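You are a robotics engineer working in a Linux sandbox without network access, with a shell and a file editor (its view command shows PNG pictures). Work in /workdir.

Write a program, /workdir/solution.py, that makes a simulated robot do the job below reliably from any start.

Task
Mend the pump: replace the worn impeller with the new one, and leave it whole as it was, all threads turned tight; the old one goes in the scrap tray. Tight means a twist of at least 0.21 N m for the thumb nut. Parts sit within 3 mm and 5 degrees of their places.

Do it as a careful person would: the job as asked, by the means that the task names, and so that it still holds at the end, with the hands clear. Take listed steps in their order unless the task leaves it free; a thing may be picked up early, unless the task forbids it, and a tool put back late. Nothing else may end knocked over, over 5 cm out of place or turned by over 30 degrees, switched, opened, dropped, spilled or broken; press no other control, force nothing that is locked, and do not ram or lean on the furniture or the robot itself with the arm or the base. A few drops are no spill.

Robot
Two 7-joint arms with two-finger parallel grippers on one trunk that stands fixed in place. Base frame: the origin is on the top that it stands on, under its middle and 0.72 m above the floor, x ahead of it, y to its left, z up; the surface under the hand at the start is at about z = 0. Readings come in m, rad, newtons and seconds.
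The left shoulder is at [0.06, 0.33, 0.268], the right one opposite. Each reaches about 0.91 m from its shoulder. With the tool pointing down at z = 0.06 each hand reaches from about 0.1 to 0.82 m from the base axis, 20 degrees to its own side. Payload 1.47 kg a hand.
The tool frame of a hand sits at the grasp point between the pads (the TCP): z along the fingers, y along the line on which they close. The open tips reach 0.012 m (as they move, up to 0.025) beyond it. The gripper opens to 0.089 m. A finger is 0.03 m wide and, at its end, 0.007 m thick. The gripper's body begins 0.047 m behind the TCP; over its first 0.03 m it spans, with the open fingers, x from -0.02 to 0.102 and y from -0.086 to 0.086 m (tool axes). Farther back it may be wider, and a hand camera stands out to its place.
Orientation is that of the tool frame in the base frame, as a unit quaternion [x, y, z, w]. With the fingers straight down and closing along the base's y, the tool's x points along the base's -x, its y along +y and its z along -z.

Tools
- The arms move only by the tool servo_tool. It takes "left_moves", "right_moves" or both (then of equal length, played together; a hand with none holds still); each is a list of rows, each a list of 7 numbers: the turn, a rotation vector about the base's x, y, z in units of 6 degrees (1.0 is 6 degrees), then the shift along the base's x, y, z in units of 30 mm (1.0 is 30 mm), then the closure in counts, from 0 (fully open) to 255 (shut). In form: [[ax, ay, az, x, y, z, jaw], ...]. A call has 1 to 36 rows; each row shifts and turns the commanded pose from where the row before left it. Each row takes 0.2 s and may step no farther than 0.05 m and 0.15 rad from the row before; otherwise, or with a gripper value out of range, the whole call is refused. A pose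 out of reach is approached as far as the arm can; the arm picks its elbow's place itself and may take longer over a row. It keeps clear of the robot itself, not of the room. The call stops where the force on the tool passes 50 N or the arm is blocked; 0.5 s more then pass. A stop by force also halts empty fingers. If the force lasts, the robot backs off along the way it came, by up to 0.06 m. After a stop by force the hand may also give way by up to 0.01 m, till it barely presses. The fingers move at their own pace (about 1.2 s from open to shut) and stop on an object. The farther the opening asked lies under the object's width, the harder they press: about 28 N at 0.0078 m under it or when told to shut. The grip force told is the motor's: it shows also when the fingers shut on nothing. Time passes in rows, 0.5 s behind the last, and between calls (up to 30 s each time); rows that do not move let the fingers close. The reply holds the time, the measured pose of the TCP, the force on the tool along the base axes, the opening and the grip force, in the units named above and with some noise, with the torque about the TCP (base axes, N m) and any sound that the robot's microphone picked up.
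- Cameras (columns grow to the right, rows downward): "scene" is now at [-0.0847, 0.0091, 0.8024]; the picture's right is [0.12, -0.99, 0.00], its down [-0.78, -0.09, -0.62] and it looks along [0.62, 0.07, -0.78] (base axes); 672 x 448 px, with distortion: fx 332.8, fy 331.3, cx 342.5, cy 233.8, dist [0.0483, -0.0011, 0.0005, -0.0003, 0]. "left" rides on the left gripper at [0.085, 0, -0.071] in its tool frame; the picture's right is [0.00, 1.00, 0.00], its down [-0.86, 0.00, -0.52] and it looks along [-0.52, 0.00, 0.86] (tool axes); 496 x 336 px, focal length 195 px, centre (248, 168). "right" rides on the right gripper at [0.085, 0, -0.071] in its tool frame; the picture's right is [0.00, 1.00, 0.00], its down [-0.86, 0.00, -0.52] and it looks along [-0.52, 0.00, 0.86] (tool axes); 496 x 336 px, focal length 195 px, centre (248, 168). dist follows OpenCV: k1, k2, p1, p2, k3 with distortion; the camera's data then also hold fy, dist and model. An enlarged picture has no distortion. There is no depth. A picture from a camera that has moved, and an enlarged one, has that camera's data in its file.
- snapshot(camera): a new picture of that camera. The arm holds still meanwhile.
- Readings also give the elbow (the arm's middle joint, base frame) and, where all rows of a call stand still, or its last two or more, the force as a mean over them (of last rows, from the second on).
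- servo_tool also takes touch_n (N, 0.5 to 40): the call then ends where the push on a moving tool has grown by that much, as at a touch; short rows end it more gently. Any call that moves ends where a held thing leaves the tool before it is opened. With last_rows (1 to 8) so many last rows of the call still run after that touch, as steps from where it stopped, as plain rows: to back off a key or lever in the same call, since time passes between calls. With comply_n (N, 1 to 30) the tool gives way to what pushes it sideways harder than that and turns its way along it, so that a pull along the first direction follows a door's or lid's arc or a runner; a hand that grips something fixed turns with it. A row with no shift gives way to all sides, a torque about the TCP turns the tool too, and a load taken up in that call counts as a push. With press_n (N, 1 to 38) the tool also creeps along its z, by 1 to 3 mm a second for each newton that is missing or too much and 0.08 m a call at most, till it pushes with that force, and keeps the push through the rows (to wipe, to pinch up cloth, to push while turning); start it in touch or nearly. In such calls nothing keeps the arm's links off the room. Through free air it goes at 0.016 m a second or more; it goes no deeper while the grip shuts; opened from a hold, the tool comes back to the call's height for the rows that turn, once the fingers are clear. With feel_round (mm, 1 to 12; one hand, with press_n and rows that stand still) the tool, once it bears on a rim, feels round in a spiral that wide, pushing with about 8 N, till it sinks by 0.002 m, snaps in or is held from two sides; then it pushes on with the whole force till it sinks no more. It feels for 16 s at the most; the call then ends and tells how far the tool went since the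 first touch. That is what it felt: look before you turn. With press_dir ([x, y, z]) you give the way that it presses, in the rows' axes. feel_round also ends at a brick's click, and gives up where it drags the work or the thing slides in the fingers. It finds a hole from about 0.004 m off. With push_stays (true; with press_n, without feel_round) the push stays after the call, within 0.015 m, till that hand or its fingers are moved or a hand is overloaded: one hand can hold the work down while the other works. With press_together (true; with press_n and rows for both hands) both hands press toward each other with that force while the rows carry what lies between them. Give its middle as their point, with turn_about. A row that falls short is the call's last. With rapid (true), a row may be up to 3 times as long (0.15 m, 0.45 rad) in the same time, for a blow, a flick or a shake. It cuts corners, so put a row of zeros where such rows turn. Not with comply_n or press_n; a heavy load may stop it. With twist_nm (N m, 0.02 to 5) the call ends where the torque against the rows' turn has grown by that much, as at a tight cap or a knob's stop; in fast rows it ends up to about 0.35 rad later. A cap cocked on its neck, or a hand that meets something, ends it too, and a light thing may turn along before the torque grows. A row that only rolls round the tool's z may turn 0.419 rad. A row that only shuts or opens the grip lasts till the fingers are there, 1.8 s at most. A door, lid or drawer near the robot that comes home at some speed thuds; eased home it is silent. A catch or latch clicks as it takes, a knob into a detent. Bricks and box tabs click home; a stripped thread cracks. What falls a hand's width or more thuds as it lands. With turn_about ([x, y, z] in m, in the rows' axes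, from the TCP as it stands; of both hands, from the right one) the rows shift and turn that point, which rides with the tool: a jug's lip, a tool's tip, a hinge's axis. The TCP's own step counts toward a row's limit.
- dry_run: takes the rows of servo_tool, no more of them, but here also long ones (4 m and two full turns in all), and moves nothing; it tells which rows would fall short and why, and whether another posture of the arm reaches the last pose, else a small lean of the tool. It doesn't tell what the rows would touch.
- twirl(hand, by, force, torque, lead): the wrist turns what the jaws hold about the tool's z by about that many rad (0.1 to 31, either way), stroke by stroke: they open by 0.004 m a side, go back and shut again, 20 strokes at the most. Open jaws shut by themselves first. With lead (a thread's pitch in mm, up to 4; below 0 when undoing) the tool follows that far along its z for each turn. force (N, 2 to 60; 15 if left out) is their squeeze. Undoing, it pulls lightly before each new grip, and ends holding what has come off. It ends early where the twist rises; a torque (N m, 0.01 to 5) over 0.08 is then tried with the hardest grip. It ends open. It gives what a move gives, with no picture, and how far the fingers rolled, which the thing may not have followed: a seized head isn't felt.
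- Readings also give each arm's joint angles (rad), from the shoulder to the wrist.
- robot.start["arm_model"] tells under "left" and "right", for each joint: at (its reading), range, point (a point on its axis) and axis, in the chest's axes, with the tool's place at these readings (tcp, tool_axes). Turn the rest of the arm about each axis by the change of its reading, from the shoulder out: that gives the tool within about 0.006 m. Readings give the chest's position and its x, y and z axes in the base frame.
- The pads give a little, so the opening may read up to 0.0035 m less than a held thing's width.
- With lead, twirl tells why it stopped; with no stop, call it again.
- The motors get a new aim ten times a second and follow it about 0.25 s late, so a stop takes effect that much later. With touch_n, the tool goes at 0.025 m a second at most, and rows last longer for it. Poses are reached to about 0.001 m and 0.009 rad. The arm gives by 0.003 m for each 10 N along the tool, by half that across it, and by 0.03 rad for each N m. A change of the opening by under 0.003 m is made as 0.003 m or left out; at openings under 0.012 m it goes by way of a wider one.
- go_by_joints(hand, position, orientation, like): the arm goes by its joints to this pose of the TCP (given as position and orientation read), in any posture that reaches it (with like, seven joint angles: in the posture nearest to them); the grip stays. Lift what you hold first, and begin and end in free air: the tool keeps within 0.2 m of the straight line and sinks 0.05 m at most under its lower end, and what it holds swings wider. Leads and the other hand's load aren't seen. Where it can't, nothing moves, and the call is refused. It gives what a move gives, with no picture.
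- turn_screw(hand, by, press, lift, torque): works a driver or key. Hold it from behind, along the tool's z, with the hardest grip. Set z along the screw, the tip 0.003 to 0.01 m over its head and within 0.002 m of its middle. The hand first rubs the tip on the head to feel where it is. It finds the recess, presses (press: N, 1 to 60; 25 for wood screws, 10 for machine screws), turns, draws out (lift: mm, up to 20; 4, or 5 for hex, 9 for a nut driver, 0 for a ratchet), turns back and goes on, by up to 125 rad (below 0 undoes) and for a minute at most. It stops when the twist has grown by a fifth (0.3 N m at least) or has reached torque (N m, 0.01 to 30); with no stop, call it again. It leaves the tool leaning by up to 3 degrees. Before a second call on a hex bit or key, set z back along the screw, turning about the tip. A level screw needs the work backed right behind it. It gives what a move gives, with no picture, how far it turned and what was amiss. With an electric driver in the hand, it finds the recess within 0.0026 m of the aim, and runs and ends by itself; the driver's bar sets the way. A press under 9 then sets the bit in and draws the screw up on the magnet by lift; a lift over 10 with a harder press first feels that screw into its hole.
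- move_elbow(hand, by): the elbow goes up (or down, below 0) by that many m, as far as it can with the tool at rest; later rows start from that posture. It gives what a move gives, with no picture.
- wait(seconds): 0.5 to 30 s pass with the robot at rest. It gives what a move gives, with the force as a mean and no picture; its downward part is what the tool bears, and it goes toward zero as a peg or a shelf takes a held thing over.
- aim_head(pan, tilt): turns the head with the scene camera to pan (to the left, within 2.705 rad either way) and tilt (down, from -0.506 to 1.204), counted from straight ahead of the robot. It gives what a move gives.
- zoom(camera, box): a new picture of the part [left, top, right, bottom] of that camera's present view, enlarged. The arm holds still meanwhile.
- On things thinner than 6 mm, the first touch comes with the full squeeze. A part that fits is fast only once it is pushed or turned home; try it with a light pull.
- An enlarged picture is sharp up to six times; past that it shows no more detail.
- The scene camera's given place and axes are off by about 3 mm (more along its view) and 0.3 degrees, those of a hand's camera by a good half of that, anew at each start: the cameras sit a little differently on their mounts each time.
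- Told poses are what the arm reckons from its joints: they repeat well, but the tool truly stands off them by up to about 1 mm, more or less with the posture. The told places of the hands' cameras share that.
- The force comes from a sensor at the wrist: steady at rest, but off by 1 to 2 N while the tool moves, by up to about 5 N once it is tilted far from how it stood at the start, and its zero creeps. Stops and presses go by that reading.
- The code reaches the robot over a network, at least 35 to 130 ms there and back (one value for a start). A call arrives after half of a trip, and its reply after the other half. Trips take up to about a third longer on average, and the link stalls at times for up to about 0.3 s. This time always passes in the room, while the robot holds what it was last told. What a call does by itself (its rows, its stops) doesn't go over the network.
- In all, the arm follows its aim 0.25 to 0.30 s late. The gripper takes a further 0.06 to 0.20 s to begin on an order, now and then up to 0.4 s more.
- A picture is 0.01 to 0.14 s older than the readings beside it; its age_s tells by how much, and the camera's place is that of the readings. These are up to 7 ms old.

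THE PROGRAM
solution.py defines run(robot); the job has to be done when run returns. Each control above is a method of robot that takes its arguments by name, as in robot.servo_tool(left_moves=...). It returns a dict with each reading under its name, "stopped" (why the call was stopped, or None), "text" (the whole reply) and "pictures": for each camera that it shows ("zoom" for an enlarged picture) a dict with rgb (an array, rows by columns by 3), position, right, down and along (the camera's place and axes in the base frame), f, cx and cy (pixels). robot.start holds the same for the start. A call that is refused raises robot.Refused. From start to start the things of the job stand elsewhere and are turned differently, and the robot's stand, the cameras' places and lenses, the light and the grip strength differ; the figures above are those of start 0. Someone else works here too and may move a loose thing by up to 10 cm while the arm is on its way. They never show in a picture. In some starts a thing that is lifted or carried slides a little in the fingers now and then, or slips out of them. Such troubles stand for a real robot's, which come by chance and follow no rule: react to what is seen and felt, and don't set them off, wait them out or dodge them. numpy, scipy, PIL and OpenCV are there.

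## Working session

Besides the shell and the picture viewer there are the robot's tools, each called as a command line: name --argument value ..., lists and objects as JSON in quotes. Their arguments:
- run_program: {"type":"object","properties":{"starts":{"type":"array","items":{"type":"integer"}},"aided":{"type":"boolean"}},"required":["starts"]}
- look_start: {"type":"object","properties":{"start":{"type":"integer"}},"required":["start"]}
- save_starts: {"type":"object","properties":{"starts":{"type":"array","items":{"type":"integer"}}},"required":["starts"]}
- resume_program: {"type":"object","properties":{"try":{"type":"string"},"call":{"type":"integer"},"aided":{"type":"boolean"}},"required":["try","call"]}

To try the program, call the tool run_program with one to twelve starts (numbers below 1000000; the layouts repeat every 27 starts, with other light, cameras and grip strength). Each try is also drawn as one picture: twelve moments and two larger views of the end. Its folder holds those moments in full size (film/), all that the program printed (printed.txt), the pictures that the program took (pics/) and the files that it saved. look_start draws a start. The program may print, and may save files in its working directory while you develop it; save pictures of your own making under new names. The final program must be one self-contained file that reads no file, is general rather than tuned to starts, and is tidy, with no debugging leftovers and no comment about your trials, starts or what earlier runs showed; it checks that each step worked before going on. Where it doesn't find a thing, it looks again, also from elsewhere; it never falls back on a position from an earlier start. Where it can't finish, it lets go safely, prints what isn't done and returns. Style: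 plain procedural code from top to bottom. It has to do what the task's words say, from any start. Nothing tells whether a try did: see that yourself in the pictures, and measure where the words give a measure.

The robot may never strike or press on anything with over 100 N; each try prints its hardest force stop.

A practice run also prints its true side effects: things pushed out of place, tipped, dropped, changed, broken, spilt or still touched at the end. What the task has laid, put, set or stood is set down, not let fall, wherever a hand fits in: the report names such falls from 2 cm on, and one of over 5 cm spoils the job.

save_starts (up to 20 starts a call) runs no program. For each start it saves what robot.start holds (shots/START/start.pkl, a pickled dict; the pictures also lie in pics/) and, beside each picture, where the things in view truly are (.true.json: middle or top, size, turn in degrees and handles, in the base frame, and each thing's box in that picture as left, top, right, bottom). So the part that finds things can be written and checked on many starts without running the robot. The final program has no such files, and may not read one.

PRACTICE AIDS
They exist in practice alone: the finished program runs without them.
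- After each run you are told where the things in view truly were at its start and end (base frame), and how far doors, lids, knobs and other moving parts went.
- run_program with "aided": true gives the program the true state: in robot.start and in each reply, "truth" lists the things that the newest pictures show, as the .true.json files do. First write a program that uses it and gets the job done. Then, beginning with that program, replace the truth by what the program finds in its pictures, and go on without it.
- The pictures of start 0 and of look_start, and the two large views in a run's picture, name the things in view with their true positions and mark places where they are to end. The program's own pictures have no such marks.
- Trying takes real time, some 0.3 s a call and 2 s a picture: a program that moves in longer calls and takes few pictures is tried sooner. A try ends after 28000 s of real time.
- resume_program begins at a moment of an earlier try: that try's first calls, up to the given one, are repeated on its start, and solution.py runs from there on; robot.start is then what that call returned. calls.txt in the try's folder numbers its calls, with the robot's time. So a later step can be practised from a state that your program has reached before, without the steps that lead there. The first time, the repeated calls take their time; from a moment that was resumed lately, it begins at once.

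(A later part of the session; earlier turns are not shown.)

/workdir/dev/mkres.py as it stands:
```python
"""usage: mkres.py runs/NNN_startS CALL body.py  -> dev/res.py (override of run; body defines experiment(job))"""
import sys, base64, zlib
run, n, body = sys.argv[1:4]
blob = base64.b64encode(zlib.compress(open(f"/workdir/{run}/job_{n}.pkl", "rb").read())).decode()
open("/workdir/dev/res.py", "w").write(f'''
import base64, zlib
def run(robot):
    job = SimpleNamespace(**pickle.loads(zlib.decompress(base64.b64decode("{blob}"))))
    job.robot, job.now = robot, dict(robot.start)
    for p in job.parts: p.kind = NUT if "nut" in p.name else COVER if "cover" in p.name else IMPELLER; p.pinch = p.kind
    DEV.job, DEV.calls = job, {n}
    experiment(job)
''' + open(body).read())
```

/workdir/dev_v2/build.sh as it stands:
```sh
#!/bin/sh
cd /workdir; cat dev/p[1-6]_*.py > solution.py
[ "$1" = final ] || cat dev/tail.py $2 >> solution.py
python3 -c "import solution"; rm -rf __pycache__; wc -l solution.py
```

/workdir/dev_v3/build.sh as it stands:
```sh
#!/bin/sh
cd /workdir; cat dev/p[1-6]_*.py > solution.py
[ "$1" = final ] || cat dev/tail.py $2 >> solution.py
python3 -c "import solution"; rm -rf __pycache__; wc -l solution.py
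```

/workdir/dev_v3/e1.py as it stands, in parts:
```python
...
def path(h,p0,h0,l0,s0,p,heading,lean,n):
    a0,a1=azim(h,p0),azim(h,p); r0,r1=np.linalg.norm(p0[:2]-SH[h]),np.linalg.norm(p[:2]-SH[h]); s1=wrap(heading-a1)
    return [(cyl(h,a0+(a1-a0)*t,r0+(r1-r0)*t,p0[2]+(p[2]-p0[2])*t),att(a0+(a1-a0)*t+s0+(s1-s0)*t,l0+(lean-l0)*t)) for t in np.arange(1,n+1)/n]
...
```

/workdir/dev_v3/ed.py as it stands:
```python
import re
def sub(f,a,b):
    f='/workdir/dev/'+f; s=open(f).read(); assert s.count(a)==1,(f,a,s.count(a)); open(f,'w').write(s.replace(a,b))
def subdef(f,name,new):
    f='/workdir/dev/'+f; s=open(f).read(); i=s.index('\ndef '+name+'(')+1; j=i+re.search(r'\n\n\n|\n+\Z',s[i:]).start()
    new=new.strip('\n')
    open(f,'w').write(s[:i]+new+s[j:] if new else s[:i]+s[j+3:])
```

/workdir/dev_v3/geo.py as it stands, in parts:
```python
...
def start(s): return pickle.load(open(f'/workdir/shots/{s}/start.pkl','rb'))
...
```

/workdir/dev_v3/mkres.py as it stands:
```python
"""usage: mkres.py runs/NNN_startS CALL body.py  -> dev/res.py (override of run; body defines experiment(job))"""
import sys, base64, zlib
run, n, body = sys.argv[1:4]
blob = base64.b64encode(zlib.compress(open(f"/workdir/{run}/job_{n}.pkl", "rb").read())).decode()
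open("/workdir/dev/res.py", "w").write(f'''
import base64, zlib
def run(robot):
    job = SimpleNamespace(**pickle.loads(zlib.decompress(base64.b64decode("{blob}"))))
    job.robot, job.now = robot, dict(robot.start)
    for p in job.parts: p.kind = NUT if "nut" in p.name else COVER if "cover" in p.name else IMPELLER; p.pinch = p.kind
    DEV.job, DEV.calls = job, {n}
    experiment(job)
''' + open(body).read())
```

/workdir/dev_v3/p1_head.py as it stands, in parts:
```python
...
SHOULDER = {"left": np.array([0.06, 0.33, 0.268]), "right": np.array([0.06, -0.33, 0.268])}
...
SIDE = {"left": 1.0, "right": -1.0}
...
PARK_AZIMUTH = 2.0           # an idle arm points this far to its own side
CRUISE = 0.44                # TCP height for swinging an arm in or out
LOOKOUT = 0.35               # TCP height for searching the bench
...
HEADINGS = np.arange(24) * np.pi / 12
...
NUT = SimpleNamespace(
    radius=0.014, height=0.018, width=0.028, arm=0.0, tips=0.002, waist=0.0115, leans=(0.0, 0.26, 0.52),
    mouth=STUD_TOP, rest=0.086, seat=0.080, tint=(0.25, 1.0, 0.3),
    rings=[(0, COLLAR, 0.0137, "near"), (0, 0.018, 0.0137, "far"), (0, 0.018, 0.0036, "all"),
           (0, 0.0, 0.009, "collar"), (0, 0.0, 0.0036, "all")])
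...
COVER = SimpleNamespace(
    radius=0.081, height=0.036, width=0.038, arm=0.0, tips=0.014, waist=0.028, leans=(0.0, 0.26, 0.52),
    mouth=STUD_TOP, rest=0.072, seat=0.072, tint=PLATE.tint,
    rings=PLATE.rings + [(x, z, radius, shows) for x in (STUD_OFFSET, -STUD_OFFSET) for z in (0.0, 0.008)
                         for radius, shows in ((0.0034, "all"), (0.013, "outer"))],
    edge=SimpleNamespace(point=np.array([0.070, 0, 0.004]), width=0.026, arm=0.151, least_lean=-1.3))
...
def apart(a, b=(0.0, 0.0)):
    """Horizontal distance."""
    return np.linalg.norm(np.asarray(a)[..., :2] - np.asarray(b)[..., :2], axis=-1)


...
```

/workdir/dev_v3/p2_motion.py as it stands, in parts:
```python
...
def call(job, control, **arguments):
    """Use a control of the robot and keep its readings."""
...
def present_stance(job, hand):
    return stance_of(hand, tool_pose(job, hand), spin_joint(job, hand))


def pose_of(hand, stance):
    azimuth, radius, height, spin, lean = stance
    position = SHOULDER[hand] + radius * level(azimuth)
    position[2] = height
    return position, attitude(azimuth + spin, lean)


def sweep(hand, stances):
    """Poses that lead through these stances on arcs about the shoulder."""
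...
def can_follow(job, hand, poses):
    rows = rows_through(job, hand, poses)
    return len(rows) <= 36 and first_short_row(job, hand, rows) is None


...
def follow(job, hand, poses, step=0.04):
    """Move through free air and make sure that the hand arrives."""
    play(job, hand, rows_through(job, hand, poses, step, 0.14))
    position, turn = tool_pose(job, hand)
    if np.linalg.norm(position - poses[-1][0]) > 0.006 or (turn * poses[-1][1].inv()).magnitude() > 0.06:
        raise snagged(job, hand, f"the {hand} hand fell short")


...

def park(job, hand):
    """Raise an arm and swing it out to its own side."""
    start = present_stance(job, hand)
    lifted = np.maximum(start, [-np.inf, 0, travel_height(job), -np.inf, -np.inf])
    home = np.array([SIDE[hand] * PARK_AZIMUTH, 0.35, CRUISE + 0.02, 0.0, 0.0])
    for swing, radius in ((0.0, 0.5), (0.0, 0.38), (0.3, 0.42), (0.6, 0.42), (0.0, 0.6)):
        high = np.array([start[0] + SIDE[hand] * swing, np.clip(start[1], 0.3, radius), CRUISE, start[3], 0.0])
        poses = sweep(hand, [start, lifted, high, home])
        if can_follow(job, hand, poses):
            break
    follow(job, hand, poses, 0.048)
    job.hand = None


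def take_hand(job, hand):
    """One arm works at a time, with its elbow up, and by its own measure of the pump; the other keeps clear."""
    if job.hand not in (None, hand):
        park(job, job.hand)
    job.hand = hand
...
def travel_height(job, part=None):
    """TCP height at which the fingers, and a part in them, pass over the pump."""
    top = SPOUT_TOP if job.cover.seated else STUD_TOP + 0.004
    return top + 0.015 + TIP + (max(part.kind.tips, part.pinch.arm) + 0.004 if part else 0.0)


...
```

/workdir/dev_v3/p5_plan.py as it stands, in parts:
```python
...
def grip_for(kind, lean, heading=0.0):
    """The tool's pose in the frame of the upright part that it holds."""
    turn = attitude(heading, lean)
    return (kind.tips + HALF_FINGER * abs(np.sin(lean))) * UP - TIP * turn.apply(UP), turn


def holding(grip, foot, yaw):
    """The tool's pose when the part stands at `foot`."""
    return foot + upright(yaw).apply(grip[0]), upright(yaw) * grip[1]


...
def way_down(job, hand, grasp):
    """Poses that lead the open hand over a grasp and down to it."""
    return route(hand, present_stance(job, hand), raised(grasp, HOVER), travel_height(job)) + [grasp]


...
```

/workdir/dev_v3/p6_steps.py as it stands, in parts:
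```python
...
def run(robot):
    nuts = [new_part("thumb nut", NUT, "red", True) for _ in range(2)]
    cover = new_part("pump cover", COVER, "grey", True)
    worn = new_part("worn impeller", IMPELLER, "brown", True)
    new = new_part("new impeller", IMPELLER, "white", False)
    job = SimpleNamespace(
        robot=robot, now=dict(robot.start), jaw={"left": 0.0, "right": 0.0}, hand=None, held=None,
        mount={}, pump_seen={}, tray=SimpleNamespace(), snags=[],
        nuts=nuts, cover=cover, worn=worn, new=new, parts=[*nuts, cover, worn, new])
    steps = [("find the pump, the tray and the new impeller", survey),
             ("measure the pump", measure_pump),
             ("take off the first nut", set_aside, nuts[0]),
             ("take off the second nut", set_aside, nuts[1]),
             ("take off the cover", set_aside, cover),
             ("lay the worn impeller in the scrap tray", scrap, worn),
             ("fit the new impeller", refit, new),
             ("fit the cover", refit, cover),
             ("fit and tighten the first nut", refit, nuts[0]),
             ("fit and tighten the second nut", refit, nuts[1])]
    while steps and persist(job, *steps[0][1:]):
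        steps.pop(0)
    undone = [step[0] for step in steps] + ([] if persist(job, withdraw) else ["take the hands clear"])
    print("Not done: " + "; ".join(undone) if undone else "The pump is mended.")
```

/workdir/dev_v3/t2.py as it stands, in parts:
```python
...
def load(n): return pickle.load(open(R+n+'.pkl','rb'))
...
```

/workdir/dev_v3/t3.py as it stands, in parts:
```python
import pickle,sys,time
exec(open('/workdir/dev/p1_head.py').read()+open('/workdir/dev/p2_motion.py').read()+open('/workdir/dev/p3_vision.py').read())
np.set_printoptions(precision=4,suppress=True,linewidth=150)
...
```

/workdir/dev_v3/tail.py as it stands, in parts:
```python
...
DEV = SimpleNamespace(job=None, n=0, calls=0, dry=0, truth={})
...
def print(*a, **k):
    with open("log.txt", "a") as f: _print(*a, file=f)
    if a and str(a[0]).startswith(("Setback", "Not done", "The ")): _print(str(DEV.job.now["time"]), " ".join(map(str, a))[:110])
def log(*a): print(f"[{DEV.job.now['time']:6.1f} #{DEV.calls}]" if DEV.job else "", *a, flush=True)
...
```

View /workdir/runs/029_start159/film.png

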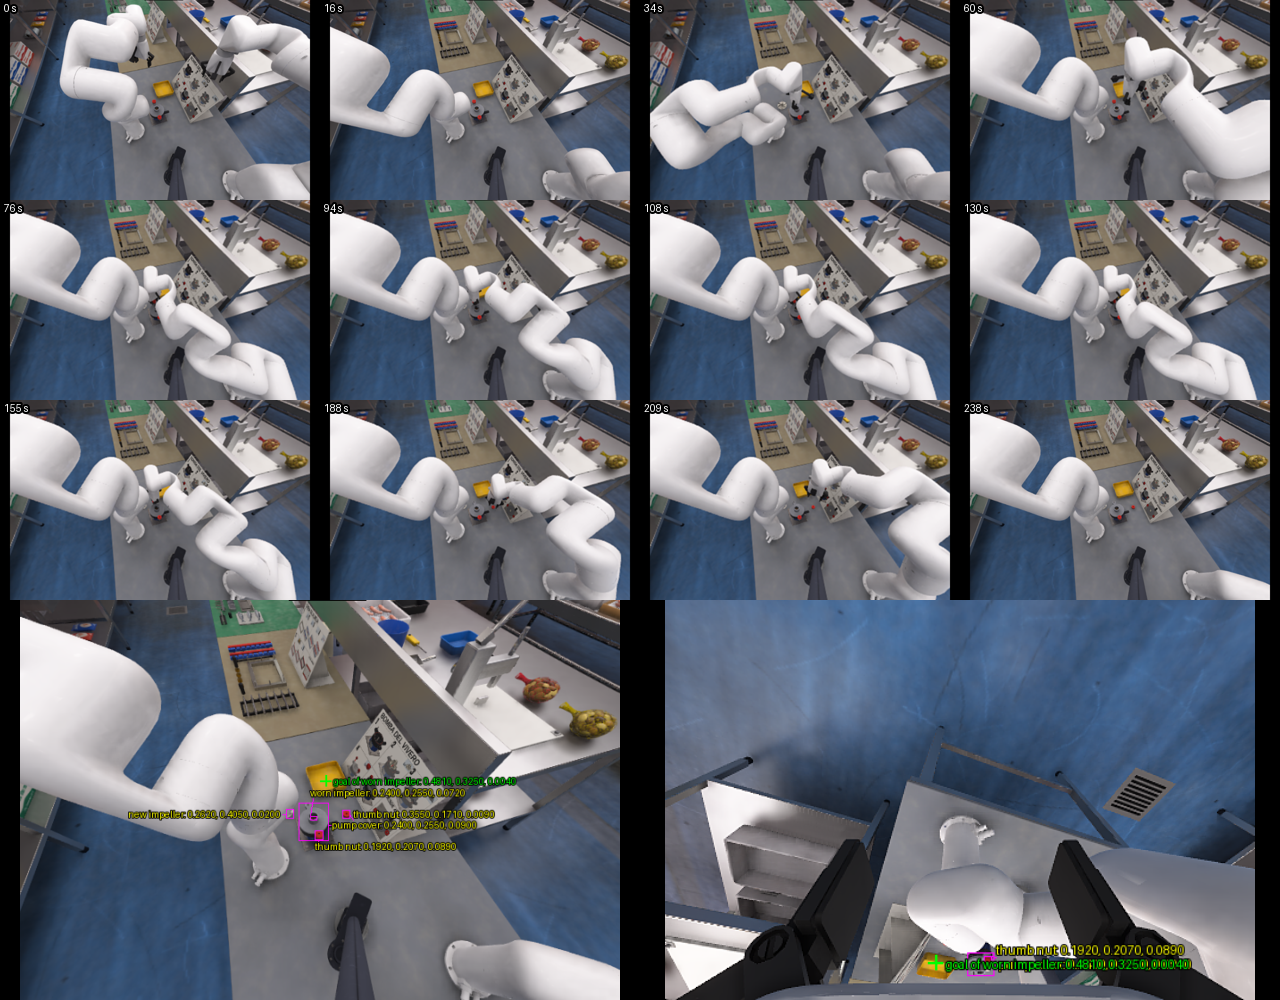

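```bash
cd /workdir; for d in runs/*; do s=${d##*start}; if [ $((s % 27)) = 24 ]; then echo $d; grep "choose_grasp\|Setback\|^The\|^Not\|calibrated" $d/log.txt | cut -c1-150 | head -30; fi; done; python3 - <<'E'
import pickle
s=pickle.load(open('/workdir/shots/24/start.pkl','rb')) if __import__('os').path.exists('/workdir/shots/24/start.pkl') else None
import pprint
if s: pprint.pprint(s['arm_model']['left'])
E
grep -n "joint" runs/029_start159/calls.txt | head -3; sed -n 28,34p runs/029_start159/calls.txt | cut -c1-300
```

```text
runs/013_start51
runs/020_start24
[  32.3 #19]   calibrated [-0.6, 0.0, -4.1, -0.9, 0.5, 0.5] at [239.1, 253.9, 72.0] yaw 44.90 share 0.89
[  39.7 #23]   choose_grasp ('thumb nut', ('right', [1.57, 0.0]))
[ 157.3 #83]   choose_grasp ('thumb nut', ('right', [0.0, 0.0]))
[ 189.9 #109]   choose_grasp ('thumb nut', ('right', [2.62, 0.52]))
[ 214.6 #121]   choose_grasp ('thumb nut', ('right', [2.62, 0.52]))
[ 239.3 #133]   choose_grasp ('thumb nut', ('right', [2.62, 0.52]))
[ 264.0 #145]   choose_grasp ('thumb nut', ('right', [2.62, 0.52]))
Setback: the thumb nut is not where it seemed to be
[ 292.1 #159]   choose_grasp ('thumb nut', ('right', [2.62, 0.52]))
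[ 316.6 #171]   choose_grasp ('thumb nut', ('right', [2.62, 0.52]))
[ 341.0 #183]   choose_grasp ('thumb nut', ('right', [2.62, 0.52]))
Setback: the right hand fell short
[ 353.1 #187]   choose_grasp ('thumb nut', ('right', [2.62, 0.52]))
Setback: the right hand fell short
[ 358.1 #191]   choose_grasp ('thumb nut', ('right', [2.62, 0.52]))
[ 375.8 #203]   choose_grasp ('thumb nut', ('right', [2.62, 0.52]))
Setback: the right hand fell short
[ 387.4 #207]   choose_grasp ('thumb nut', ('right', [2.62, 0.52]))
[ 405.3 #219]   choose_grasp ('thumb nut', ('right', [2.62, 0.52]))
[ 429.5 #231]   choose_grasp ('thumb nut', ('right', [2.62, 0.52]))
[ 455.6 #243]   choose_grasp ('thumb nut', ('right', [2.62, 0.52]))
Setback: the thumb nut is not where it seemed to be
[ 484.2 #257]   choose_grasp ('thumb nut', ('right', [2.62, 0.52]))
[ 509.1 #269]   choose_grasp ('thumb nut', ('right', [2.62, 0.52]))
Setback: the right hand fell short
[ 520.8 #273]   choose_grasp ('thumb nut', ('right', [2.62, 0.52]))
Setback: the right hand fell short
[ 525.5 #277]   choose_grasp ('thumb nut', ('right', [2.62, 0.52]))
Setback: stopped in row 4 (right hand): the arm was blocked (forearm on something outside); the commanded pose is now the measured one
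Not done: take off the second nut; take off the cover; lay the worn impeller in the scrap tray; fit the new impeller; fit the cover; fit and tighten t
runs/021_start24
[  35.2 #20]   calibrated [-0.7, -0.1, -4.0, -0.8, 0.5, 0.5] at [239.3, 253.9, 72.0] yaw 44.86 share 0.93
[  45.5 #26]   choose_grasp ('thumb nut', ('right', [1.57, 0.0]))
Setback: the thumb nut slipped out of the fingers
Setback: the thumb nut slipped out of the fingers
Setback: the fingers met something on the way to the thumb nut
[ 531.2 #286]   choose_grasp ('thumb nut', ('left', [0.79, 0.0]))
[ 566.0 #312]   choose_grasp ('thumb nut', ('right', [0.26, 0.0]))
[ 741.7 #433]   choose_grasp ('pump cover', ('right', [0.78, -0.0]))
Setback: the pump cover slipped out of the fingers
[ 774.1 #454]   choose_grasp ('pump cover', ('right', [0.79, 0.0]))
Setback: the fingers missed the pump cover
[ 798.7 #469]   choose_grasp ('pump cover', ('right', [0.8, 0.0]))
[ 816.1 #479]   choose_grasp ('pump cover', ('left', [3.93, 0.0]))
[ 853.0 #500]   choose_grasp ('worn impeller', ('left', [-0.52, -0.3]))
Setback: the worn impeller slipped out of the fingers
Setback: the worn impeller is not to be seen
Setback: the worn impeller is not to be seen
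Setback: the worn impeller is not to be seen
Setback: the worn impeller is not to be seen
Setback: the worn impeller is not to be seen
Setback: the worn impeller is not to be seen
Setback: the worn impeller is not to be seen
Not done: lay the worn impeller in the scrap tray; fit the new impeller; fit the cover; fit and tighten the first nut; fit and tighten the second nut
runs/029_start159
[  41.6 #27]   calibrated [1.6, 0.5, -1.1, 0.7, 0.9, 0.1] at [239.8, 255.6, 72.0] yaw 44.80 share 0.87
[  52.0 #33]   choose_grasp ('thumb nut', ('right', [1.57, 0.0]))
[ 184.1 #130]   choose_grasp ('thumb nut', None)
Setback: neither hand can get at the thumb nut
[ 194.2 #156]   choose_grasp ('thumb nut', None)
Setback: neither hand can get at the thumb nut
[ 199.5 #182]   choose_grasp ('thumb nut', None)
Setback: neither hand can get at the thumb nut
[ 204.6 #208]   choose_grasp ('thumb nut', None)
Setback: neither hand can get at the thumb nut
[ 209.5 #234]   choose_grasp ('thumb nut', None)
Setback: neither hand can get at the thumb nut
[ 214.7 #260]   choose_grasp ('thumb nut', None)
Setback: neither hand can get at the thumb nut
[ 219.4 #286]   choose_grasp ('thumb nut', None)
Setback: neither hand can get at the thumb nut
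[ 224.0 #312]   choose_grasp ('thumb nut', None)
Setback: neither hand can get at the thumb nut
Not done: take off the second nut; take off the cover; lay the worn impeller in the scrap tray; fit the new impeller; fit the cover; fit and tighten t
{'at': [-0.77196, -0.36879, 0.22358, 2.1951, 0.08343, 1.3076, 2.55761],
 'axis': [[0.0, 0.0, -1.0],
          [-0.6975, 0.7166, 0.0],
          [0.2583, 0.2514, -0.9328],
          [-0.5319, 0.8431, 0.0799],
          [-0.8053, -0.5327, 0.2601],
          [-0.5518, 0.834, -0.0005],
          [-0.0003, 0.0004, 1.0]],
 'point': [[0.06, 0.33, 0.0],
           [0.06, 0.33, 0.0],
           [-0.0157, 0.2563, 0.2733],
           [0.0267, 0.2813, 0.2918],
           [0.3228, 0.4695, 0.2773],
           [0.3228, 0.4695, 0.2773],
           [0.3862, 0.5114, 0.1803]],
 'range': [[-3.05433, 3.05433],
           [-2.02458, 2.05949],
           [-3.05433, 3.05433],
           [-0.05236, 3.15905],
           [-3.05433, 3.05433],
           [-1.65806, 3.10669],
           [-3.05433, 3.05433]],
 'slides': [False, False, False, False, False, False, False],
 'tcp': [0.3862, 0.5113, 0.0305],
 'tool_axes': [[-1.0, -0.0005, -0.0003],
               [-0.0005, 1.0, -0.0004],
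               [0.0003, -0.0004, -1.0]]}
28 43.0 s dry_run
29 49.5 s servo_tool
30 51.0 s move_elbow
31 51.1 s dry_run
32 52.0 s move_elbow
33 52.1 s dry_run
34 59.9 s servo_toolgrep: runs/013_start51/log.txt: No such file or directory
```

```bash
cd /workdir; python3 - <<'E'
import pickle,glob
import numpy as np
from scipy.spatial.transform import Rotation as Rot
for d in ['021_start24','029_start159','029_start139','029_start142','029_start137','029_start140','022_start122','022_start128']:
    last=None
    for f in sorted(glob.glob(f'/workdir/runs/{d}/v*.pkl')):
        try: x=pickle.load(open(f,'rb'))
        except Exception as e: continue
        now,hand=x[2],x[3]
        for h in ('left','right'):
            if h!=hand and now[h+'_position'][2]>0.44:
                k=(h,tuple(np.round(now[h+'_joint angles'],2)))
                if k!=last and hand: print(d,f[-18:],h,np.round(now[h+'_joint angles'],2),now[h+'_elbow'],now[h+'_position']); last=k
E
```

```text
021_start24 t24/v002_stand.pkl right [-0.83 -0.55 -0.74  1.68 -0.37  1.87  0.39] [-0.046, -0.2669, 0.5391] [-0.0846, -0.6487, 0.4606]
021_start24 t24/v005_stand.pkl left [-1.36 -0.38 -0.45  1.69 -0.17  1.79  0.18] [0.0232, 0.2708, 0.5572] [-0.0861, 0.6482, 0.461]
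021_start24 t24/v006_right.pkl left [-1.35 -0.38 -0.45  1.69 -0.18  1.79  0.18] [0.023, 0.27, 0.557] [-0.086, 0.6482, 0.4611]
021_start24 t24/v015_lying.pkl left [-1.35 -0.38 -0.46  1.69 -0.18  1.79  0.18] [0.023, 0.27, 0.5568] [-0.0861, 0.6482, 0.4611]
021_start24 t24/v027_lying.pkl right [-2.92  1.23  2.57  1.56 -1.01  2.5   1.1 ] [-0.1888, -0.4142, 0.4068] [-0.085, -0.6484, 0.4593]
021_start24 t24/v034_stand.pkl left [-0.51 -0.72 -0.81  1.66 -0.55  1.97  0.59] [-0.1029, 0.2819, 0.513] [-0.0846, 0.6489, 0.4588]
021_start24 t24/v035_stand.pkl left [-0.51 -0.72 -0.81  1.66 -0.54  1.97  0.59] [-0.1029, 0.2819, 0.513] [-0.0846, 0.6489, 0.4588]
021_start24 t24/v040_stand.pkl right [-2.92  1.23  2.58  1.54 -1.01  2.51  1.1 ] [-0.1878, -0.4159, 0.4081] [-0.0857, -0.6482, 0.4615]
021_start24 t24/v059_right.pkl left [-1.   -0.47 -0.66  1.68 -0.29  1.83  0.31] [-0.0191, 0.266, 0.5479] [-0.0855, 0.6482, 0.4619]
021_start24 rt24/v063_left.pkl right [-2.94  1.22  2.56  1.56 -1.    2.48  1.09] [-0.1898, -0.4101, 0.4091] [-0.0852, -0.6484, 0.4593]
021_start24 t24/v080_right.pkl left [-0.79 -0.55 -0.75  1.67 -0.39  1.88  0.41] [-0.0512, 0.269, 0.5371] [-0.0864, 0.6489, 0.4618]
021_start24 rt24/v084_left.pkl right [-2.94  1.22  2.56  1.56 -1.    2.49  1.1 ] [-0.1891, -0.4111, 0.41] [-0.0849, -0.6479, 0.4594]
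021_start24 t24/v101_right.pkl left [-0.83 -0.54 -0.74  1.67 -0.37  1.87  0.4 ] [-0.0449, 0.268, 0.54] [-0.0848, 0.6485, 0.4618]
021_start24 rt24/v105_left.pkl right [-2.95  1.23  2.56  1.57 -0.99  2.48  1.09] [-0.1901, -0.4081, 0.409] [-0.0848, -0.648, 0.459]
021_start24 rt24/v119_left.pkl right [-2.95  1.22  2.56  1.57 -0.99  2.48  1.09] [-0.1901, -0.4081, 0.409] [-0.0849, -0.648, 0.459]
021_start24 t24/v122_right.pkl left [-0.86 -0.53 -0.72  1.68 -0.35  1.86  0.38] [-0.04, 0.2659, 0.541] [-0.0861, 0.6483, 0.4616]
021_start24 rt24/v126_left.pkl right [-2.94  1.22  2.56  1.56 -0.99  2.48  1.1 ] [-0.1889, -0.4098, 0.41] [-0.0848, -0.6479, 0.4593]
021_start24 t24/v143_right.pkl left [-0.94 -0.5  -0.69  1.68 -0.32  1.84  0.35] [-0.0289, 0.2661, 0.545] [-0.0853, 0.6478, 0.4616]
021_start24 t24/v145_right.pkl left [-0.94 -0.5  -0.69  1.68 -0.32  1.85  0.35] [-0.029, 0.2649, 0.5449] [-0.0852, 0.6477, 0.4615]
021_start24 rt24/v147_left.pkl right [-2.94  1.22  2.57  1.56 -1.    2.48  1.1 ] [-0.1901, -0.4101, 0.4091] [-0.0845, -0.6477, 0.4589]
021_start24 t24/v164_right.pkl left [-0.8  -0.56 -0.74  1.67 -0.38  1.87  0.42] [-0.05, 0.2673, 0.537] [-0.0844, 0.6477, 0.4618]
021_start24 rt24/v168_left.pkl right [-2.94  1.22  2.56  1.56 -1.    2.48  1.1 ] [-0.19, -0.4099, 0.4089] [-0.0842, -0.649, 0.4593]
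021_start24 t24/v185_right.pkl left [-0.83 -0.55 -0.73  1.68 -0.37  1.86  0.41] [-0.047, 0.2649, 0.538] [-0.0849, 0.648, 0.4618]
029_start159 t159/v002_left.pkl right [-0.99 -0.48 -0.67  1.68 -0.3   1.84  0.32] [-0.0209, -0.2659, 0.5471] [-0.0855, -0.6484, 0.4612]
029_start159 159/v006_stand.pkl left [-1.4  -0.38 -0.43  1.7  -0.16  1.79  0.18] [0.0281, 0.272, 0.558] [-0.0848, 0.6487, 0.4585]
029_start139 139/v002_stand.pkl right [-0.84 -0.54 -0.74  1.68 -0.36  1.86  0.39] [-0.045, -0.266, 0.539] [-0.0855, -0.6487, 0.4596]
029_start139 139/v005_stand.pkl left [-1.46 -0.37 -0.39  1.7  -0.14  1.79  0.15] [0.0331, 0.273, 0.559] [-0.0853, 0.6476, 0.4601]
029_start139 139/v009_stand.pkl right [-1.11 -0.44 -0.6   1.69 -0.25  1.82  0.27] [-0.0049, -0.267, 0.552] [-0.0848, -0.6486, 0.46]
029_start142 142/v002_stand.pkl right [-0.82 -0.55 -0.74  1.68 -0.38  1.87  0.4 ] [-0.048, -0.2658, 0.5379] [-0.0859, -0.6478, 0.4599]
029_start142 142/v005_stand.pkl left [-1.51 -0.36 -0.35  1.7  -0.13  1.79  0.13] [0.038, 0.2729, 0.5591] [-0.0853, 0.6472, 0.4599]
029_start142 142/v009_stand.pkl right [-2.94  1.23  2.57  1.56 -1.    2.49  1.09] [-0.1901, -0.4109, 0.4081] [-0.0852, -0.6479, 0.4593]
029_start142 142/v015_stand.pkl left [-2.92  1.23  2.58  1.55 -1.01  2.5   1.1 ] [-0.1889, 0.4151, 0.4069] [-0.0854, 0.6481, 0.4597]
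029_start142 t142/v018_seat.pkl left [-2.92  1.23  2.58  1.56 -1.01  2.5   1.1 ] [-0.1889, 0.4151, 0.4069] [-0.0853, 0.648, 0.4597]
029_start142 142/v027_stand.pkl right [-0.58 -0.68 -0.8   1.66 -0.5   1.94  0.54] [-0.091, -0.2761, 0.519] [-0.085, -0.6486, 0.4603]
029_start137 137/v002_stand.pkl right [-0.82 -0.55 -0.74  1.68 -0.38  1.86  0.4 ] [-0.048, -0.265, 0.538] [-0.0854, -0.6485, 0.4601]
029_start137 137/v005_stand.pkl left [-1.22 -0.41 -0.54  1.69 -0.21  1.81  0.23] [0.0089, 0.27, 0.555] [-0.0845, 0.6489, 0.4597]
029_start137 t137/v020_held.pkl left [-1.22 -0.41 -0.55  1.69 -0.21  1.81  0.23] [0.008, 0.2701, 0.555] [-0.0846, 0.6489, 0.4597]
029_start137 t137/v021_seat.pkl left [-1.22 -0.41 -0.54  1.69 -0.21  1.81  0.23] [0.008, 0.2689, 0.555] [-0.0846, 0.6489, 0.4597]
029_start137 137/v022_stand.pkl left [-1.21 -0.41 -0.55  1.69 -0.21  1.81  0.23] [0.008, 0.2689, 0.555] [-0.0846, 0.6489, 0.4597]
029_start140 140/v002_stand.pkl right [-1.23 -0.41 -0.53  1.69 -0.21  1.8   0.22] [0.01, -0.2691, 0.5551] [-0.086, -0.6485, 0.4604]
029_start140 140/v005_stand.pkl left [-0.85 -0.54 -0.72  1.69 -0.36  1.85  0.39] [-0.0432, 0.264, 0.5391] [-0.0857, 0.6481, 0.4598]
029_start140 140/v009_stand.pkl left [-0.86 -0.54 -0.72  1.69 -0.36  1.85  0.39] [-0.0432, 0.264, 0.5391] [-0.0856, 0.6481, 0.4598]
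022_start122 122/v002_stand.pkl left [-0.82 -0.55 -0.74  1.68 -0.38  1.87  0.4 ] [-0.0481, 0.2668, 0.5379] [-0.0852, 0.6483, 0.4599]
022_start122 122/v005_stand.pkl right [-1.17 -0.43 -0.57  1.69 -0.23  1.82  0.25] [0.0022, -0.267, 0.553] [-0.0848, -0.6469, 0.4607]
022_start122 122/v008_stand.pkl left [-2.92  1.23  2.58  1.55 -1.01  2.51  1.11] [-0.188, 0.4159, 0.4079] [-0.0846, 0.6484, 0.4606]
022_start122 122/v009_stand.pkl right [-1.3  -0.4  -0.49  1.7  -0.18  1.79  0.2 ] [0.017, -0.2681, 0.556] [-0.0846, -0.6491, 0.4596]
022_start122 122/v011_stand.pkl left [-1.07 -0.45 -0.63  1.69 -0.26  1.82  0.28] [-0.0089, 0.2669, 0.551] [-0.0852, 0.6488, 0.4593]
022_start122 122/v012_right.pkl left [-1.07 -0.44 -0.63  1.69 -0.26  1.82  0.28] [-0.0089, 0.2669, 0.551] [-0.0852, 0.6488, 0.4593]
022_start122 122/v013_stand.pkl left [-1.07 -0.44 -0.63  1.68 -0.26  1.82  0.28] [-0.009, 0.2679, 0.5509] [-0.0852, 0.6489, 0.4593]
022_start122 122/v015_stand.pkl left [-1.07 -0.45 -0.63  1.69 -0.26  1.82  0.28] [-0.0088, 0.267, 0.5509] [-0.0852, 0.6488, 0.4593]
022_start122 122/v021_stand.pkl left [-1.07 -0.44 -0.63  1.68 -0.26  1.82  0.28] [-0.0089, 0.2679, 0.5509] [-0.0852, 0.6488, 0.4593]
022_start122 t122/v022_held.pkl left [-1.07 -0.45 -0.63  1.69 -0.26  1.82  0.28] [-0.0089, 0.2671, 0.5508] [-0.0852, 0.6488, 0.4593]
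022_start122 122/v024_stand.pkl right [-1.13 -0.44 -0.59  1.69 -0.24  1.81  0.26] [-0.0031, -0.2663, 0.5518] [-0.0855, -0.6481, 0.4597]
022_start128 128/v002_stand.pkl right [-0.86 -0.53 -0.72  1.68 -0.36  1.86  0.38] [-0.041, -0.2658, 0.541] [-0.0867, -0.6483, 0.4608]
022_start128 128/v005_stand.pkl left [-1.51 -0.36 -0.35  1.7  -0.13  1.78  0.14] [0.0389, 0.2731, 0.5589] [-0.085, 0.6484, 0.4597]
```

```bash
cd /workdir; cat > /tmp/b.py <<'E'
def experiment(job):
    job.jaw = {h: 0.0 for h in SIDE}; DEV.dry = 1000
    call(job, "move_elbow", hand="right", by=0.2)
    def probe(tag):
        log(tag, np.round(job.now["left_joint angles"], 2), job.now["left_elbow"], job.now["left_position"])
        for name, foot, kind in (("nut2", job.nuts[1].seat, NUT), ("nut1", job.nuts[0].seat, NUT), ("cover", job.cover.seat, COVER)):
            ok = [can_follow(job, "right", way_down(job, "right", holding(grip_for(kind, 0.0), foot, h))) for h in HEADINGS]
            log("   ", name, "".join("#" if o else "." for o in ok))
    probe("A")
    def go(tag, az, r, z, like):
        p, t = pose_of("left", [az, r, z, 0, 0])
        try:
            rep = call(job, "go_by_joints", hand="left", position=p.tolist(), orientation=t.as_quat().tolist(), like=like)
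            log(rep["stopped"], [l for l in rep["text"].split("\n") if not l.startswith(("time", "left_", "right_", "chest", "head", "truth"))])
        except Setback as e: log(tag, e); return
        probe(tag)
    go("B", 2.0, 0.35, 0.46, [-0.51,-0.72,-0.81,1.66,-0.55,1.97,0.59])
    go("C", 2.0, 0.35, 0.46, [0.22,-1.23,-0.56,1.56,-1.0,2.5,1.1])
    call(job, "move_elbow", hand="left", by=0.2); probe("raised")
    go("D", 2.0, 0.35, 0.46, [-2.0,-0.33,0,1.7,0,1.78,0])
    go("F", 2.0, 0.45, 0.46, [-2.4,0.05,0.4,2.0,0,1.9,0])
    go("E", 2.0, 0.35, 0.58, [-2.4,0.05,0.4,2.4,0,2.3,0])
    go("G", 2.4, 0.35, 0.46, [-2.4,-0.33,0,1.7,0,1.78,0])
    go("H", 2.0, 0.35, 0.46, [0.7,-1.5,0.0,1.56,-1.0,2.7,1.1])
E
python3 dev/mkres.py runs/029_start159 107 /tmp/b.py; dev/build.sh x dev/res.py
```

```text
1694 solution.py
```

resume_program --try "029_start159" --call 107

```text
start 159: the program ran to its end; ended at 254 s after 657 calls; force stops 0; side effects: none; picture: runs/030_start159/film.png
truly, at the start (base frame, m): new impeller middle [0.262, 0.405, 0.02], turned -11.0 degrees; pump cover middle [0.24, 0.255, 0.09], turned -135.0 degrees; thumb nut middle [0.288, 0.303, 0.089], turned -135.0 degrees; thumb nut middle [0.192, 0.207, 0.089], turned -135.0 degrees; worn impeller middle [0.24, 0.255, 0.072], turned -135.0 degrees; scrap top [0.481, 0.325, 0.004], turned -135.0 degrees; leaflet middle [0.505, 0.085, 0.133], turned -135.0 degrees; scrap tray middle [0.481, 0.325, 0.018], turned -135.0 degrees
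truly, at the end (base frame, m): new impeller middle [0.262, 0.405, 0.02], turned -11.0 degrees; pump cover middle [0.24, 0.255, 0.09], turned -135.0 degrees; thumb nut middle [0.355, 0.171, 0.009], turned -148.0 degrees; thumb nut middle [0.192, 0.207, 0.089], turned -135.0 degrees; worn impeller middle [0.24, 0.255, 0.072], turned -135.0 degrees; scrap top [0.481, 0.325, 0.004], turned -135.0 degrees; leaflet middle [0.505, 0.085, 0.133], turned -135.0 degrees; scrap tray middle [0.481, 0.325, 0.018], turned -135.0 degrees
```

```bash
cd /workdir; cut -c1-260 runs/030_start159/log.txt
```

```text
[ 184.1 #108]    elbow right [24.0, -73.0, 413.1] -> [117.0, -129.1, 480.1] 1.5s None
[ 184.1 #108] A [-1.39 -0.38 -0.43  1.7  -0.16  1.79  0.18] [0.027, 0.272, 0.5579] [-0.0847, 0.6486, 0.4585]
[ 184.1 #132]     nut2 #......................#
[ 184.1 #156]     nut1 ###########....##.######
[ 184.1 #180]     cover .###..##........#..##.#.
[ 192.6 #181] None []
[ 192.6 #181] B [-0.52 -0.72 -0.81  1.66 -0.54  1.97  0.58] [-0.1019, 0.2811, 0.513] [-0.0853, 0.6487, 0.4601]
[ 192.6 #205]     nut2 .##....#...........#....
[ 192.6 #229]     nut1 #################.######
[ 192.6 #253]     cover ##########......#..#####
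[ 199.7 #254] None []
[ 199.7 #254] C [-0.36 -0.83 -0.8   1.64 -0.65  2.06  0.7 ] [-0.1329, 0.2979, 0.4921] [-0.0855, 0.6482, 0.4606]
[ 199.7 #278]     nut2 .#######...........##...
[ 199.7 #302]     nut1 #################.######
[ 199.7 #326]     cover ###########....##..#####
[ 207.3 #327]    elbow left [-132.9, 297.9, 492.1] -> [24.0, 269.9, 557.1] 7.6s None
[ 207.3 #327] raised [-1.36 -0.38 -0.45  1.7  -0.17  1.79  0.18] [0.024, 0.2699, 0.5571] [-0.085, 0.6486, 0.4602]
[ 207.3 #351]     nut2 ........................
[ 207.3 #375]     nut1 ###########....##.######
[ 207.3 #399]     cover .###..##...........##...
[ 214.8 #400] None []
[ 214.8 #400] D [-1.93 -0.34 -0.05  1.7  -0.02  1.77  0.02] [0.0739, 0.285, 0.5621] [-0.0854, 0.6477, 0.4605]
[ 214.8 #424]     nut2 #######...#######..#####
[ 214.8 #448]     nut1 ##########..#####.######
[ 214.8 #472]     cover ########....#####..#####
[ 221.9 #473] None []
[ 221.9 #473] F [-1.9   0.01 -0.1   1.35  0.    1.78  0.  ] [0.037, 0.38, 0.5609] [-0.1271, 0.7391, 0.4605]
[ 221.9 #497]     nut2 ########..#######..#####
[ 221.9 #521]     nut1 #################.######
[ 221.9 #545]     cover ########...######..#####
[ 230.1 #546] None []
[ 230.1 #546] E [-1.86 -0.04 -0.13  0.98 -0.01  2.19  0.  ] [0.042, 0.368, 0.5628] [-0.0862, 0.6488, 0.579]
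[ 230.1 #570]     nut2 #######...#######..#####
[ 230.1 #594]     nut1 ##########..#####.######
[ 230.1 #618]     cover ########....#####..#####
[ 238.0 #619] None []
[ 238.0 #619] G [-2.31 -0.34 -0.06  1.7  -0.02  1.77  0.02] [0.0891, 0.293, 0.5619] [-0.1987, 0.5666, 0.4594]
[ 238.0 #643]     nut2 #################..#####
[ 238.0 #667]     nut1 #################.######
[ 238.0 #691]     cover #################..#####
[ 247.8 #692] None []
[ 247.8 #692] H [-0.36 -0.83 -0.8   1.64 -0.65  2.06  0.7 ] [-0.133, 0.2981, 0.4921] [-0.0854, 0.6477, 0.4602]
[ 247.8 #716]     nut2 .#######...........##...
[ 247.8 #740]     nut1 #################.######
[ 247.8 #764]     cover ###########....##..#####
```

View /workdir/runs/030_start159/film.png

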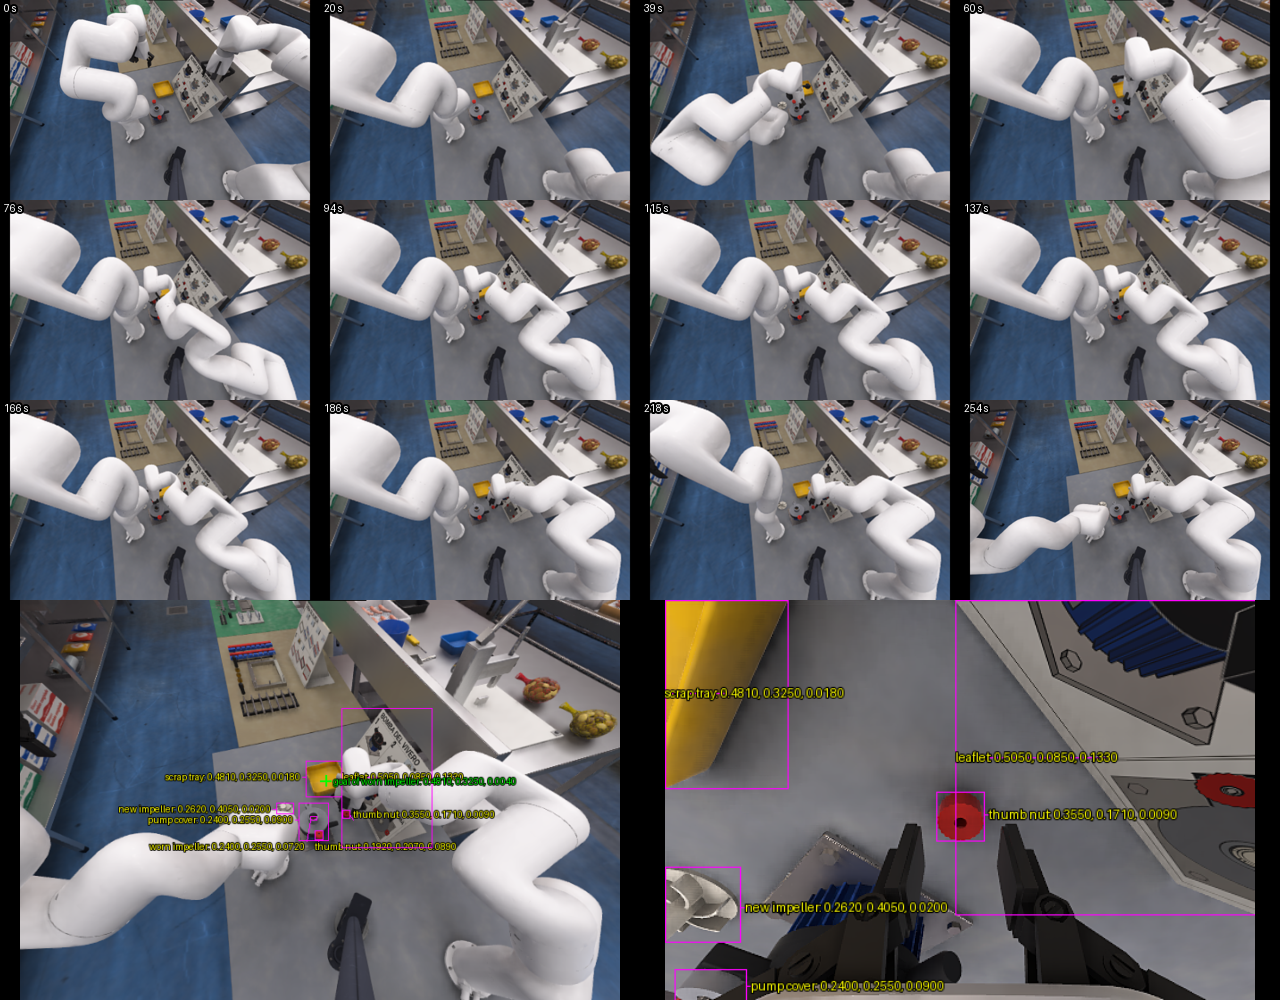

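```bash
cd /workdir; python3 - <<'E'
import sys; sys.path.insert(0,'/workdir/dev')
from ed import *
subdef('p2_motion.py','park','''def park(job, hand):
    """Raise an arm and swing it out to its own side; next to the pump, its shoulder is turned out of the way too."""
    start = present_stance(job, hand)
    crowding = job.pump is not None and apart(job.pump.at, SHOULDER[hand]) < 0.3
    lifted = np.maximum(start, [-np.inf, 0, travel_height(job), -np.inf, -np.inf])
    home = np.array([SIDE[hand] * (-TUCKED[0] if crowding else PARK_AZIMUTH), 0.35, CRUISE + 0.02, 0.0, 0.0])
    for swing, radius in ((0.0, 0.5), (0.0, 0.38), (0.3, 0.42), (0.6, 0.42), (0.0, 0.6)):
        high = np.array([start[0] + SIDE[hand] * swing, np.clip(start[1], 0.3, radius), CRUISE, start[3], 0.0])
        poses = sweep(hand, [start, lifted, high, home])
        if can_follow(job, hand, poses):
            break
    follow(job, hand, poses, 0.048)
    job.hand = None
    if crowding:
        position, turn = poses[-1]
        call(job, "go_by_joints", hand=hand, position=position.tolist(), orientation=turn.as_quat().tolist(),
             like=TUCKED)
''')
sub('p1_head.py','''CRUISE = 0.44 ''','''TUCKED = [-2.4, -0.33, 0.0, 1.7, 0.0, 1.78, 0.0]     # joint angles of an idle arm that lies in one plane
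CRUISE = 0.44 ''')
sub('p6_steps.py','mount={}, pump_seen={}, tray','mount={}, pump=None, pump_seen={}, tray')
E
python3 - <<'E'
import json,glob,numpy as np
for s in range(27):
    for f in sorted(glob.glob(f'/workdir/shots/{s}/pics/*scene*.true.json'))[:1]:
        t=json.load(open(f)); t=t['things'] if isinstance(t,dict) else t
        d={x['name']:x for x in t}
        c=d.get('pump cover'); n=d.get('new impeller')
        g=lambda x: x and np.round((x.get('centre') or x.get('middle'))[:2],2).tolist()
        print(s,g(c),g(n), c and [round(float(np.hypot(g(c)[0]-0.06,g(c)[1]-y)),2) for y in (0.33,-0.33)])
E
dev/build.sh
```

```text
0 [0.45, 0.06] [0.67, 0.11] [0.47, 0.55]
1 [0.45, 0.06] [0.39, -0.08] [0.47, 0.55]
2 [0.24, 0.05] [0.09, 0.17] [0.33, 0.42]
3 [0.55, 0.06] [0.4, 0.05] [0.56, 0.63]
4 [0.31, 0.26] [0.39, 0.39] [0.26, 0.64]
5 [0.4, -0.17] [0.69, -0.24] [0.6, 0.38]
6 [0.55, 0.06] [0.7, 0.09] [0.56, 0.63]
7 [0.31, 0.26] [0.18, 0.32] [0.26, 0.64]
8 [0.45, 0.06] [0.56, 0.08] [0.47, 0.55]
9 [0.45, 0.06] [0.45, 0.2] [0.47, 0.55]
10 [0.55, 0.06] [0.75, 0.2] [0.56, 0.63]
11 [0.19, 0.0] [0.1, 0.11] [0.35, 0.35]
12 [0.45, 0.06] [0.65, 0.18] [0.47, 0.55]
13 [0.24, 0.05] [0.06, 0.13] [0.33, 0.42]
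14 [0.29, -0.28] [0.5, -0.27] [0.65, 0.24]
15 [0.36, -0.2] [0.6, -0.26] [0.61, 0.33]
16 [0.35, 0.06] [0.34, 0.19] [0.4, 0.49]
17 [0.35, 0.06] [0.32, -0.1] [0.4, 0.49]
18 [0.45, 0.06] [0.64, 0.09] [0.47, 0.55]
19 [0.55, 0.06] [0.55, 0.16] [0.56, 0.63]
20 [0.19, 0.0] [0.1, 0.1] [0.35, 0.35]
21 [0.55, 0.06] [0.43, 0.08] [0.56, 0.63]
22 [0.5, 0.06] [0.57, 0.29] [0.52, 0.59]
23 [0.55, 0.06] [0.63, 0.17] [0.56, 0.63]
24 [0.24, 0.26] [0.26, 0.4] [0.19, 0.62]
25 [0.5, 0.06] [0.48, 0.23] [0.52, 0.59]
26 [0.45, 0.06] [0.5, 0.23] [0.47, 0.55]
1668 solution.py
```

```bash
cd /workdir; for d in runs/029_*; do echo -n "$d twirls: "; grep "twirl" $d/log.txt | sed 's/.*twirl \([0-9.]*\) .*\(rose to the torque\).*/\1+/; s/.*twirl \([0-9.]*\) .*/\1-/' | tr '\n' ' '; echo -n " seat: "; grep "seated?" $d/log.txt | sed 's/.*, \([0-9.]*\)\] share \(.*\)/\1(\2)/' | tr '\n' ' '; echo; done; grep twirl runs/029_start135/log.txt | head -3; grep -A22 "slipped" runs/029_start151/log.txt | grep -v "dry:" | cut -c1-170
```

```text
runs/029_start135 twirls: 0.32+ 0.32+ 0.32+ 0.32+  seat: 52.9(0.92) 72.4(0.89) 79.9(1.00) 79.8(1.00) 
runs/029_start137 twirls: 0.32+ 0.32+ 0.32+ 0.32+  seat: 53.5(0.94) 72.5(0.87) 79.8(1.00) 79.5(1.00) 
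runs/029_start139 twirls: 0.32+ 0.32+ 0.32+ 0.32+  seat: 53.2(0.96) 72.4(0.89) 80.7(1.00) 80.0(1.00) 
runs/029_start140 twirls: 0.32+ 0.32+ 0.32+ 0.32+  seat: 53.0(0.91) 72.5(0.89) 79.6(1.00) 80.3(1.00) 
runs/029_start142 twirls: 0.32+ 0.32+ 0.32+ 0.32+  seat: 52.9(0.90) 72.3(0.86) 79.9(1.00) 80.0(0.99) 
runs/029_start144 twirls: 0.32+ 0.32+ 0.32+ 0.32+  seat: 53.3(0.86) 72.2(0.90) 79.9(1.00) 80.4(1.00) 
runs/029_start147 twirls: 0.32+ 0.32+ 0.32+ 0.32+  seat: 52.9(0.94) 72.2(0.90) 80.0(1.00) 79.5(1.00) 
runs/029_start148 twirls: 0.32+ 0.32+ 0.32+ 0.32- 0.3+  seat: 54.0(0.86) 72.7(0.89) 80.5(1.00) 79.9(1.00) 
runs/029_start151 twirls: 0.32+ 0.32+ 0.32+ 0.32+  seat: 53.0(0.91) 71.9(0.89) 80.1(1.00) 80.3(1.00) 
runs/029_start152 twirls: 0.32- 0.32+ 0.3+ 0.32+ 0.32- 0.3+  seat: 53.1(0.89) 72.6(0.91) 80.3(1.00) 80.2(1.00) 
runs/029_start154 twirls: 0.32+ 0.32+ 0.32+ 0.32+  seat: 53.3(0.90) 72.3(0.87) 80.2(1.00) 80.2(1.00) 
runs/029_start159 twirls:  seat: 
[ 539.1 #322] twirl 0.32 fingers rolled: 0.175 | strokes: 2 | stopped: the twist at the wrist rose to the torque asked for
[ 570.4 #328] twirl 0.32 fingers rolled: 2.635 | strokes: 4 | stopped: the twist at the wrist rose to the torque asked for
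[ 691.6 #398] twirl 0.32 fingers rolled: 0.209 | strokes: 2 | stopped: the twist at the wrist rose to the torque asked for
Setback: the worn impeller slipped out of the fingers
[ 367.7 #211]   snapshot right v012
[ 367.7 #211]   spot_part ('worn impeller', 0.36, [374.2, -238.5, 0.0])
[ 379.1 #219]   lying worn impeller ['v013', 'v014'] cpu 14 ([379.0, 47.2, 77.1], 'tilt 8 share 0.83', '')
[ 394.1 #221]   choose_righting ('right', 'heading 2.29 leans 0.14 0.00 end 0.00')
[ 396.1 #223]   look worn impeller v015 at [379.0, 47.5, 77.1] moved [-0.0, 0.3] share 0.95 
[ 420.5 #236]    stop {'touch_n': 4}  [385.8, -100.1, 49.8] [0.5, -0.4, 0.8] 0.02 0.0216 
[ 424.1 #238]   let_go ('worn impeller', [385.8, -100.0, 1.3])
[ 434.3 #243]   snapshot right v016
[ 434.3 #243]   spot_part ('worn impeller', 1.14, [385.8, -100.0, 0.0])
[ 435.8 #246]   choose_grasp ('worn impeller', ('right', [0.79, 0.0]))
[ 440.2 #248]   look worn impeller v017 at [385.4, -100.6, 0.0] moved [-0.4, -0.6] share 0.91 
[ 457.2 #259]   snapshot right v018
[ 457.2 #259]   spot_tray (np.float64(0.79), [570.0, -55.0, 0.0])
[ 464.1 #261]    stop {'touch_n': 4}  [571.0, -54.4, 54.7] [0.4, 0.1, 0.5] 0.0 0.022 
[ 467.5 #263]   let_go ('worn impeller', [571.0, -54.4, 6.1])
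[ 469.1 #265]   look worn impeller v019 at [570.3, -54.5, 4.0] moved [-0.7, -0.1] share 0.95 
[ 469.1 #266]   snapshot right v020
[ 469.1 #266]   spot_tray (np.float64(1.01), [570.0, -55.0, 0.0])
[ 469.1 #266] == refit new impeller dry runs 41
[ 470.8 #269]   choose_grasp ('new impeller', ('right', [1.31, -0.0]))
[ 473.8 #271]   look new impeller v021 at [344.8, 190.7, 0.0] moved [1.9, 0.6] share 0.94 
[ 490.3 #282]   held new impeller v022 slid [-0.0, 1.1, -0.0] [0. 0.] share 0.88 
```

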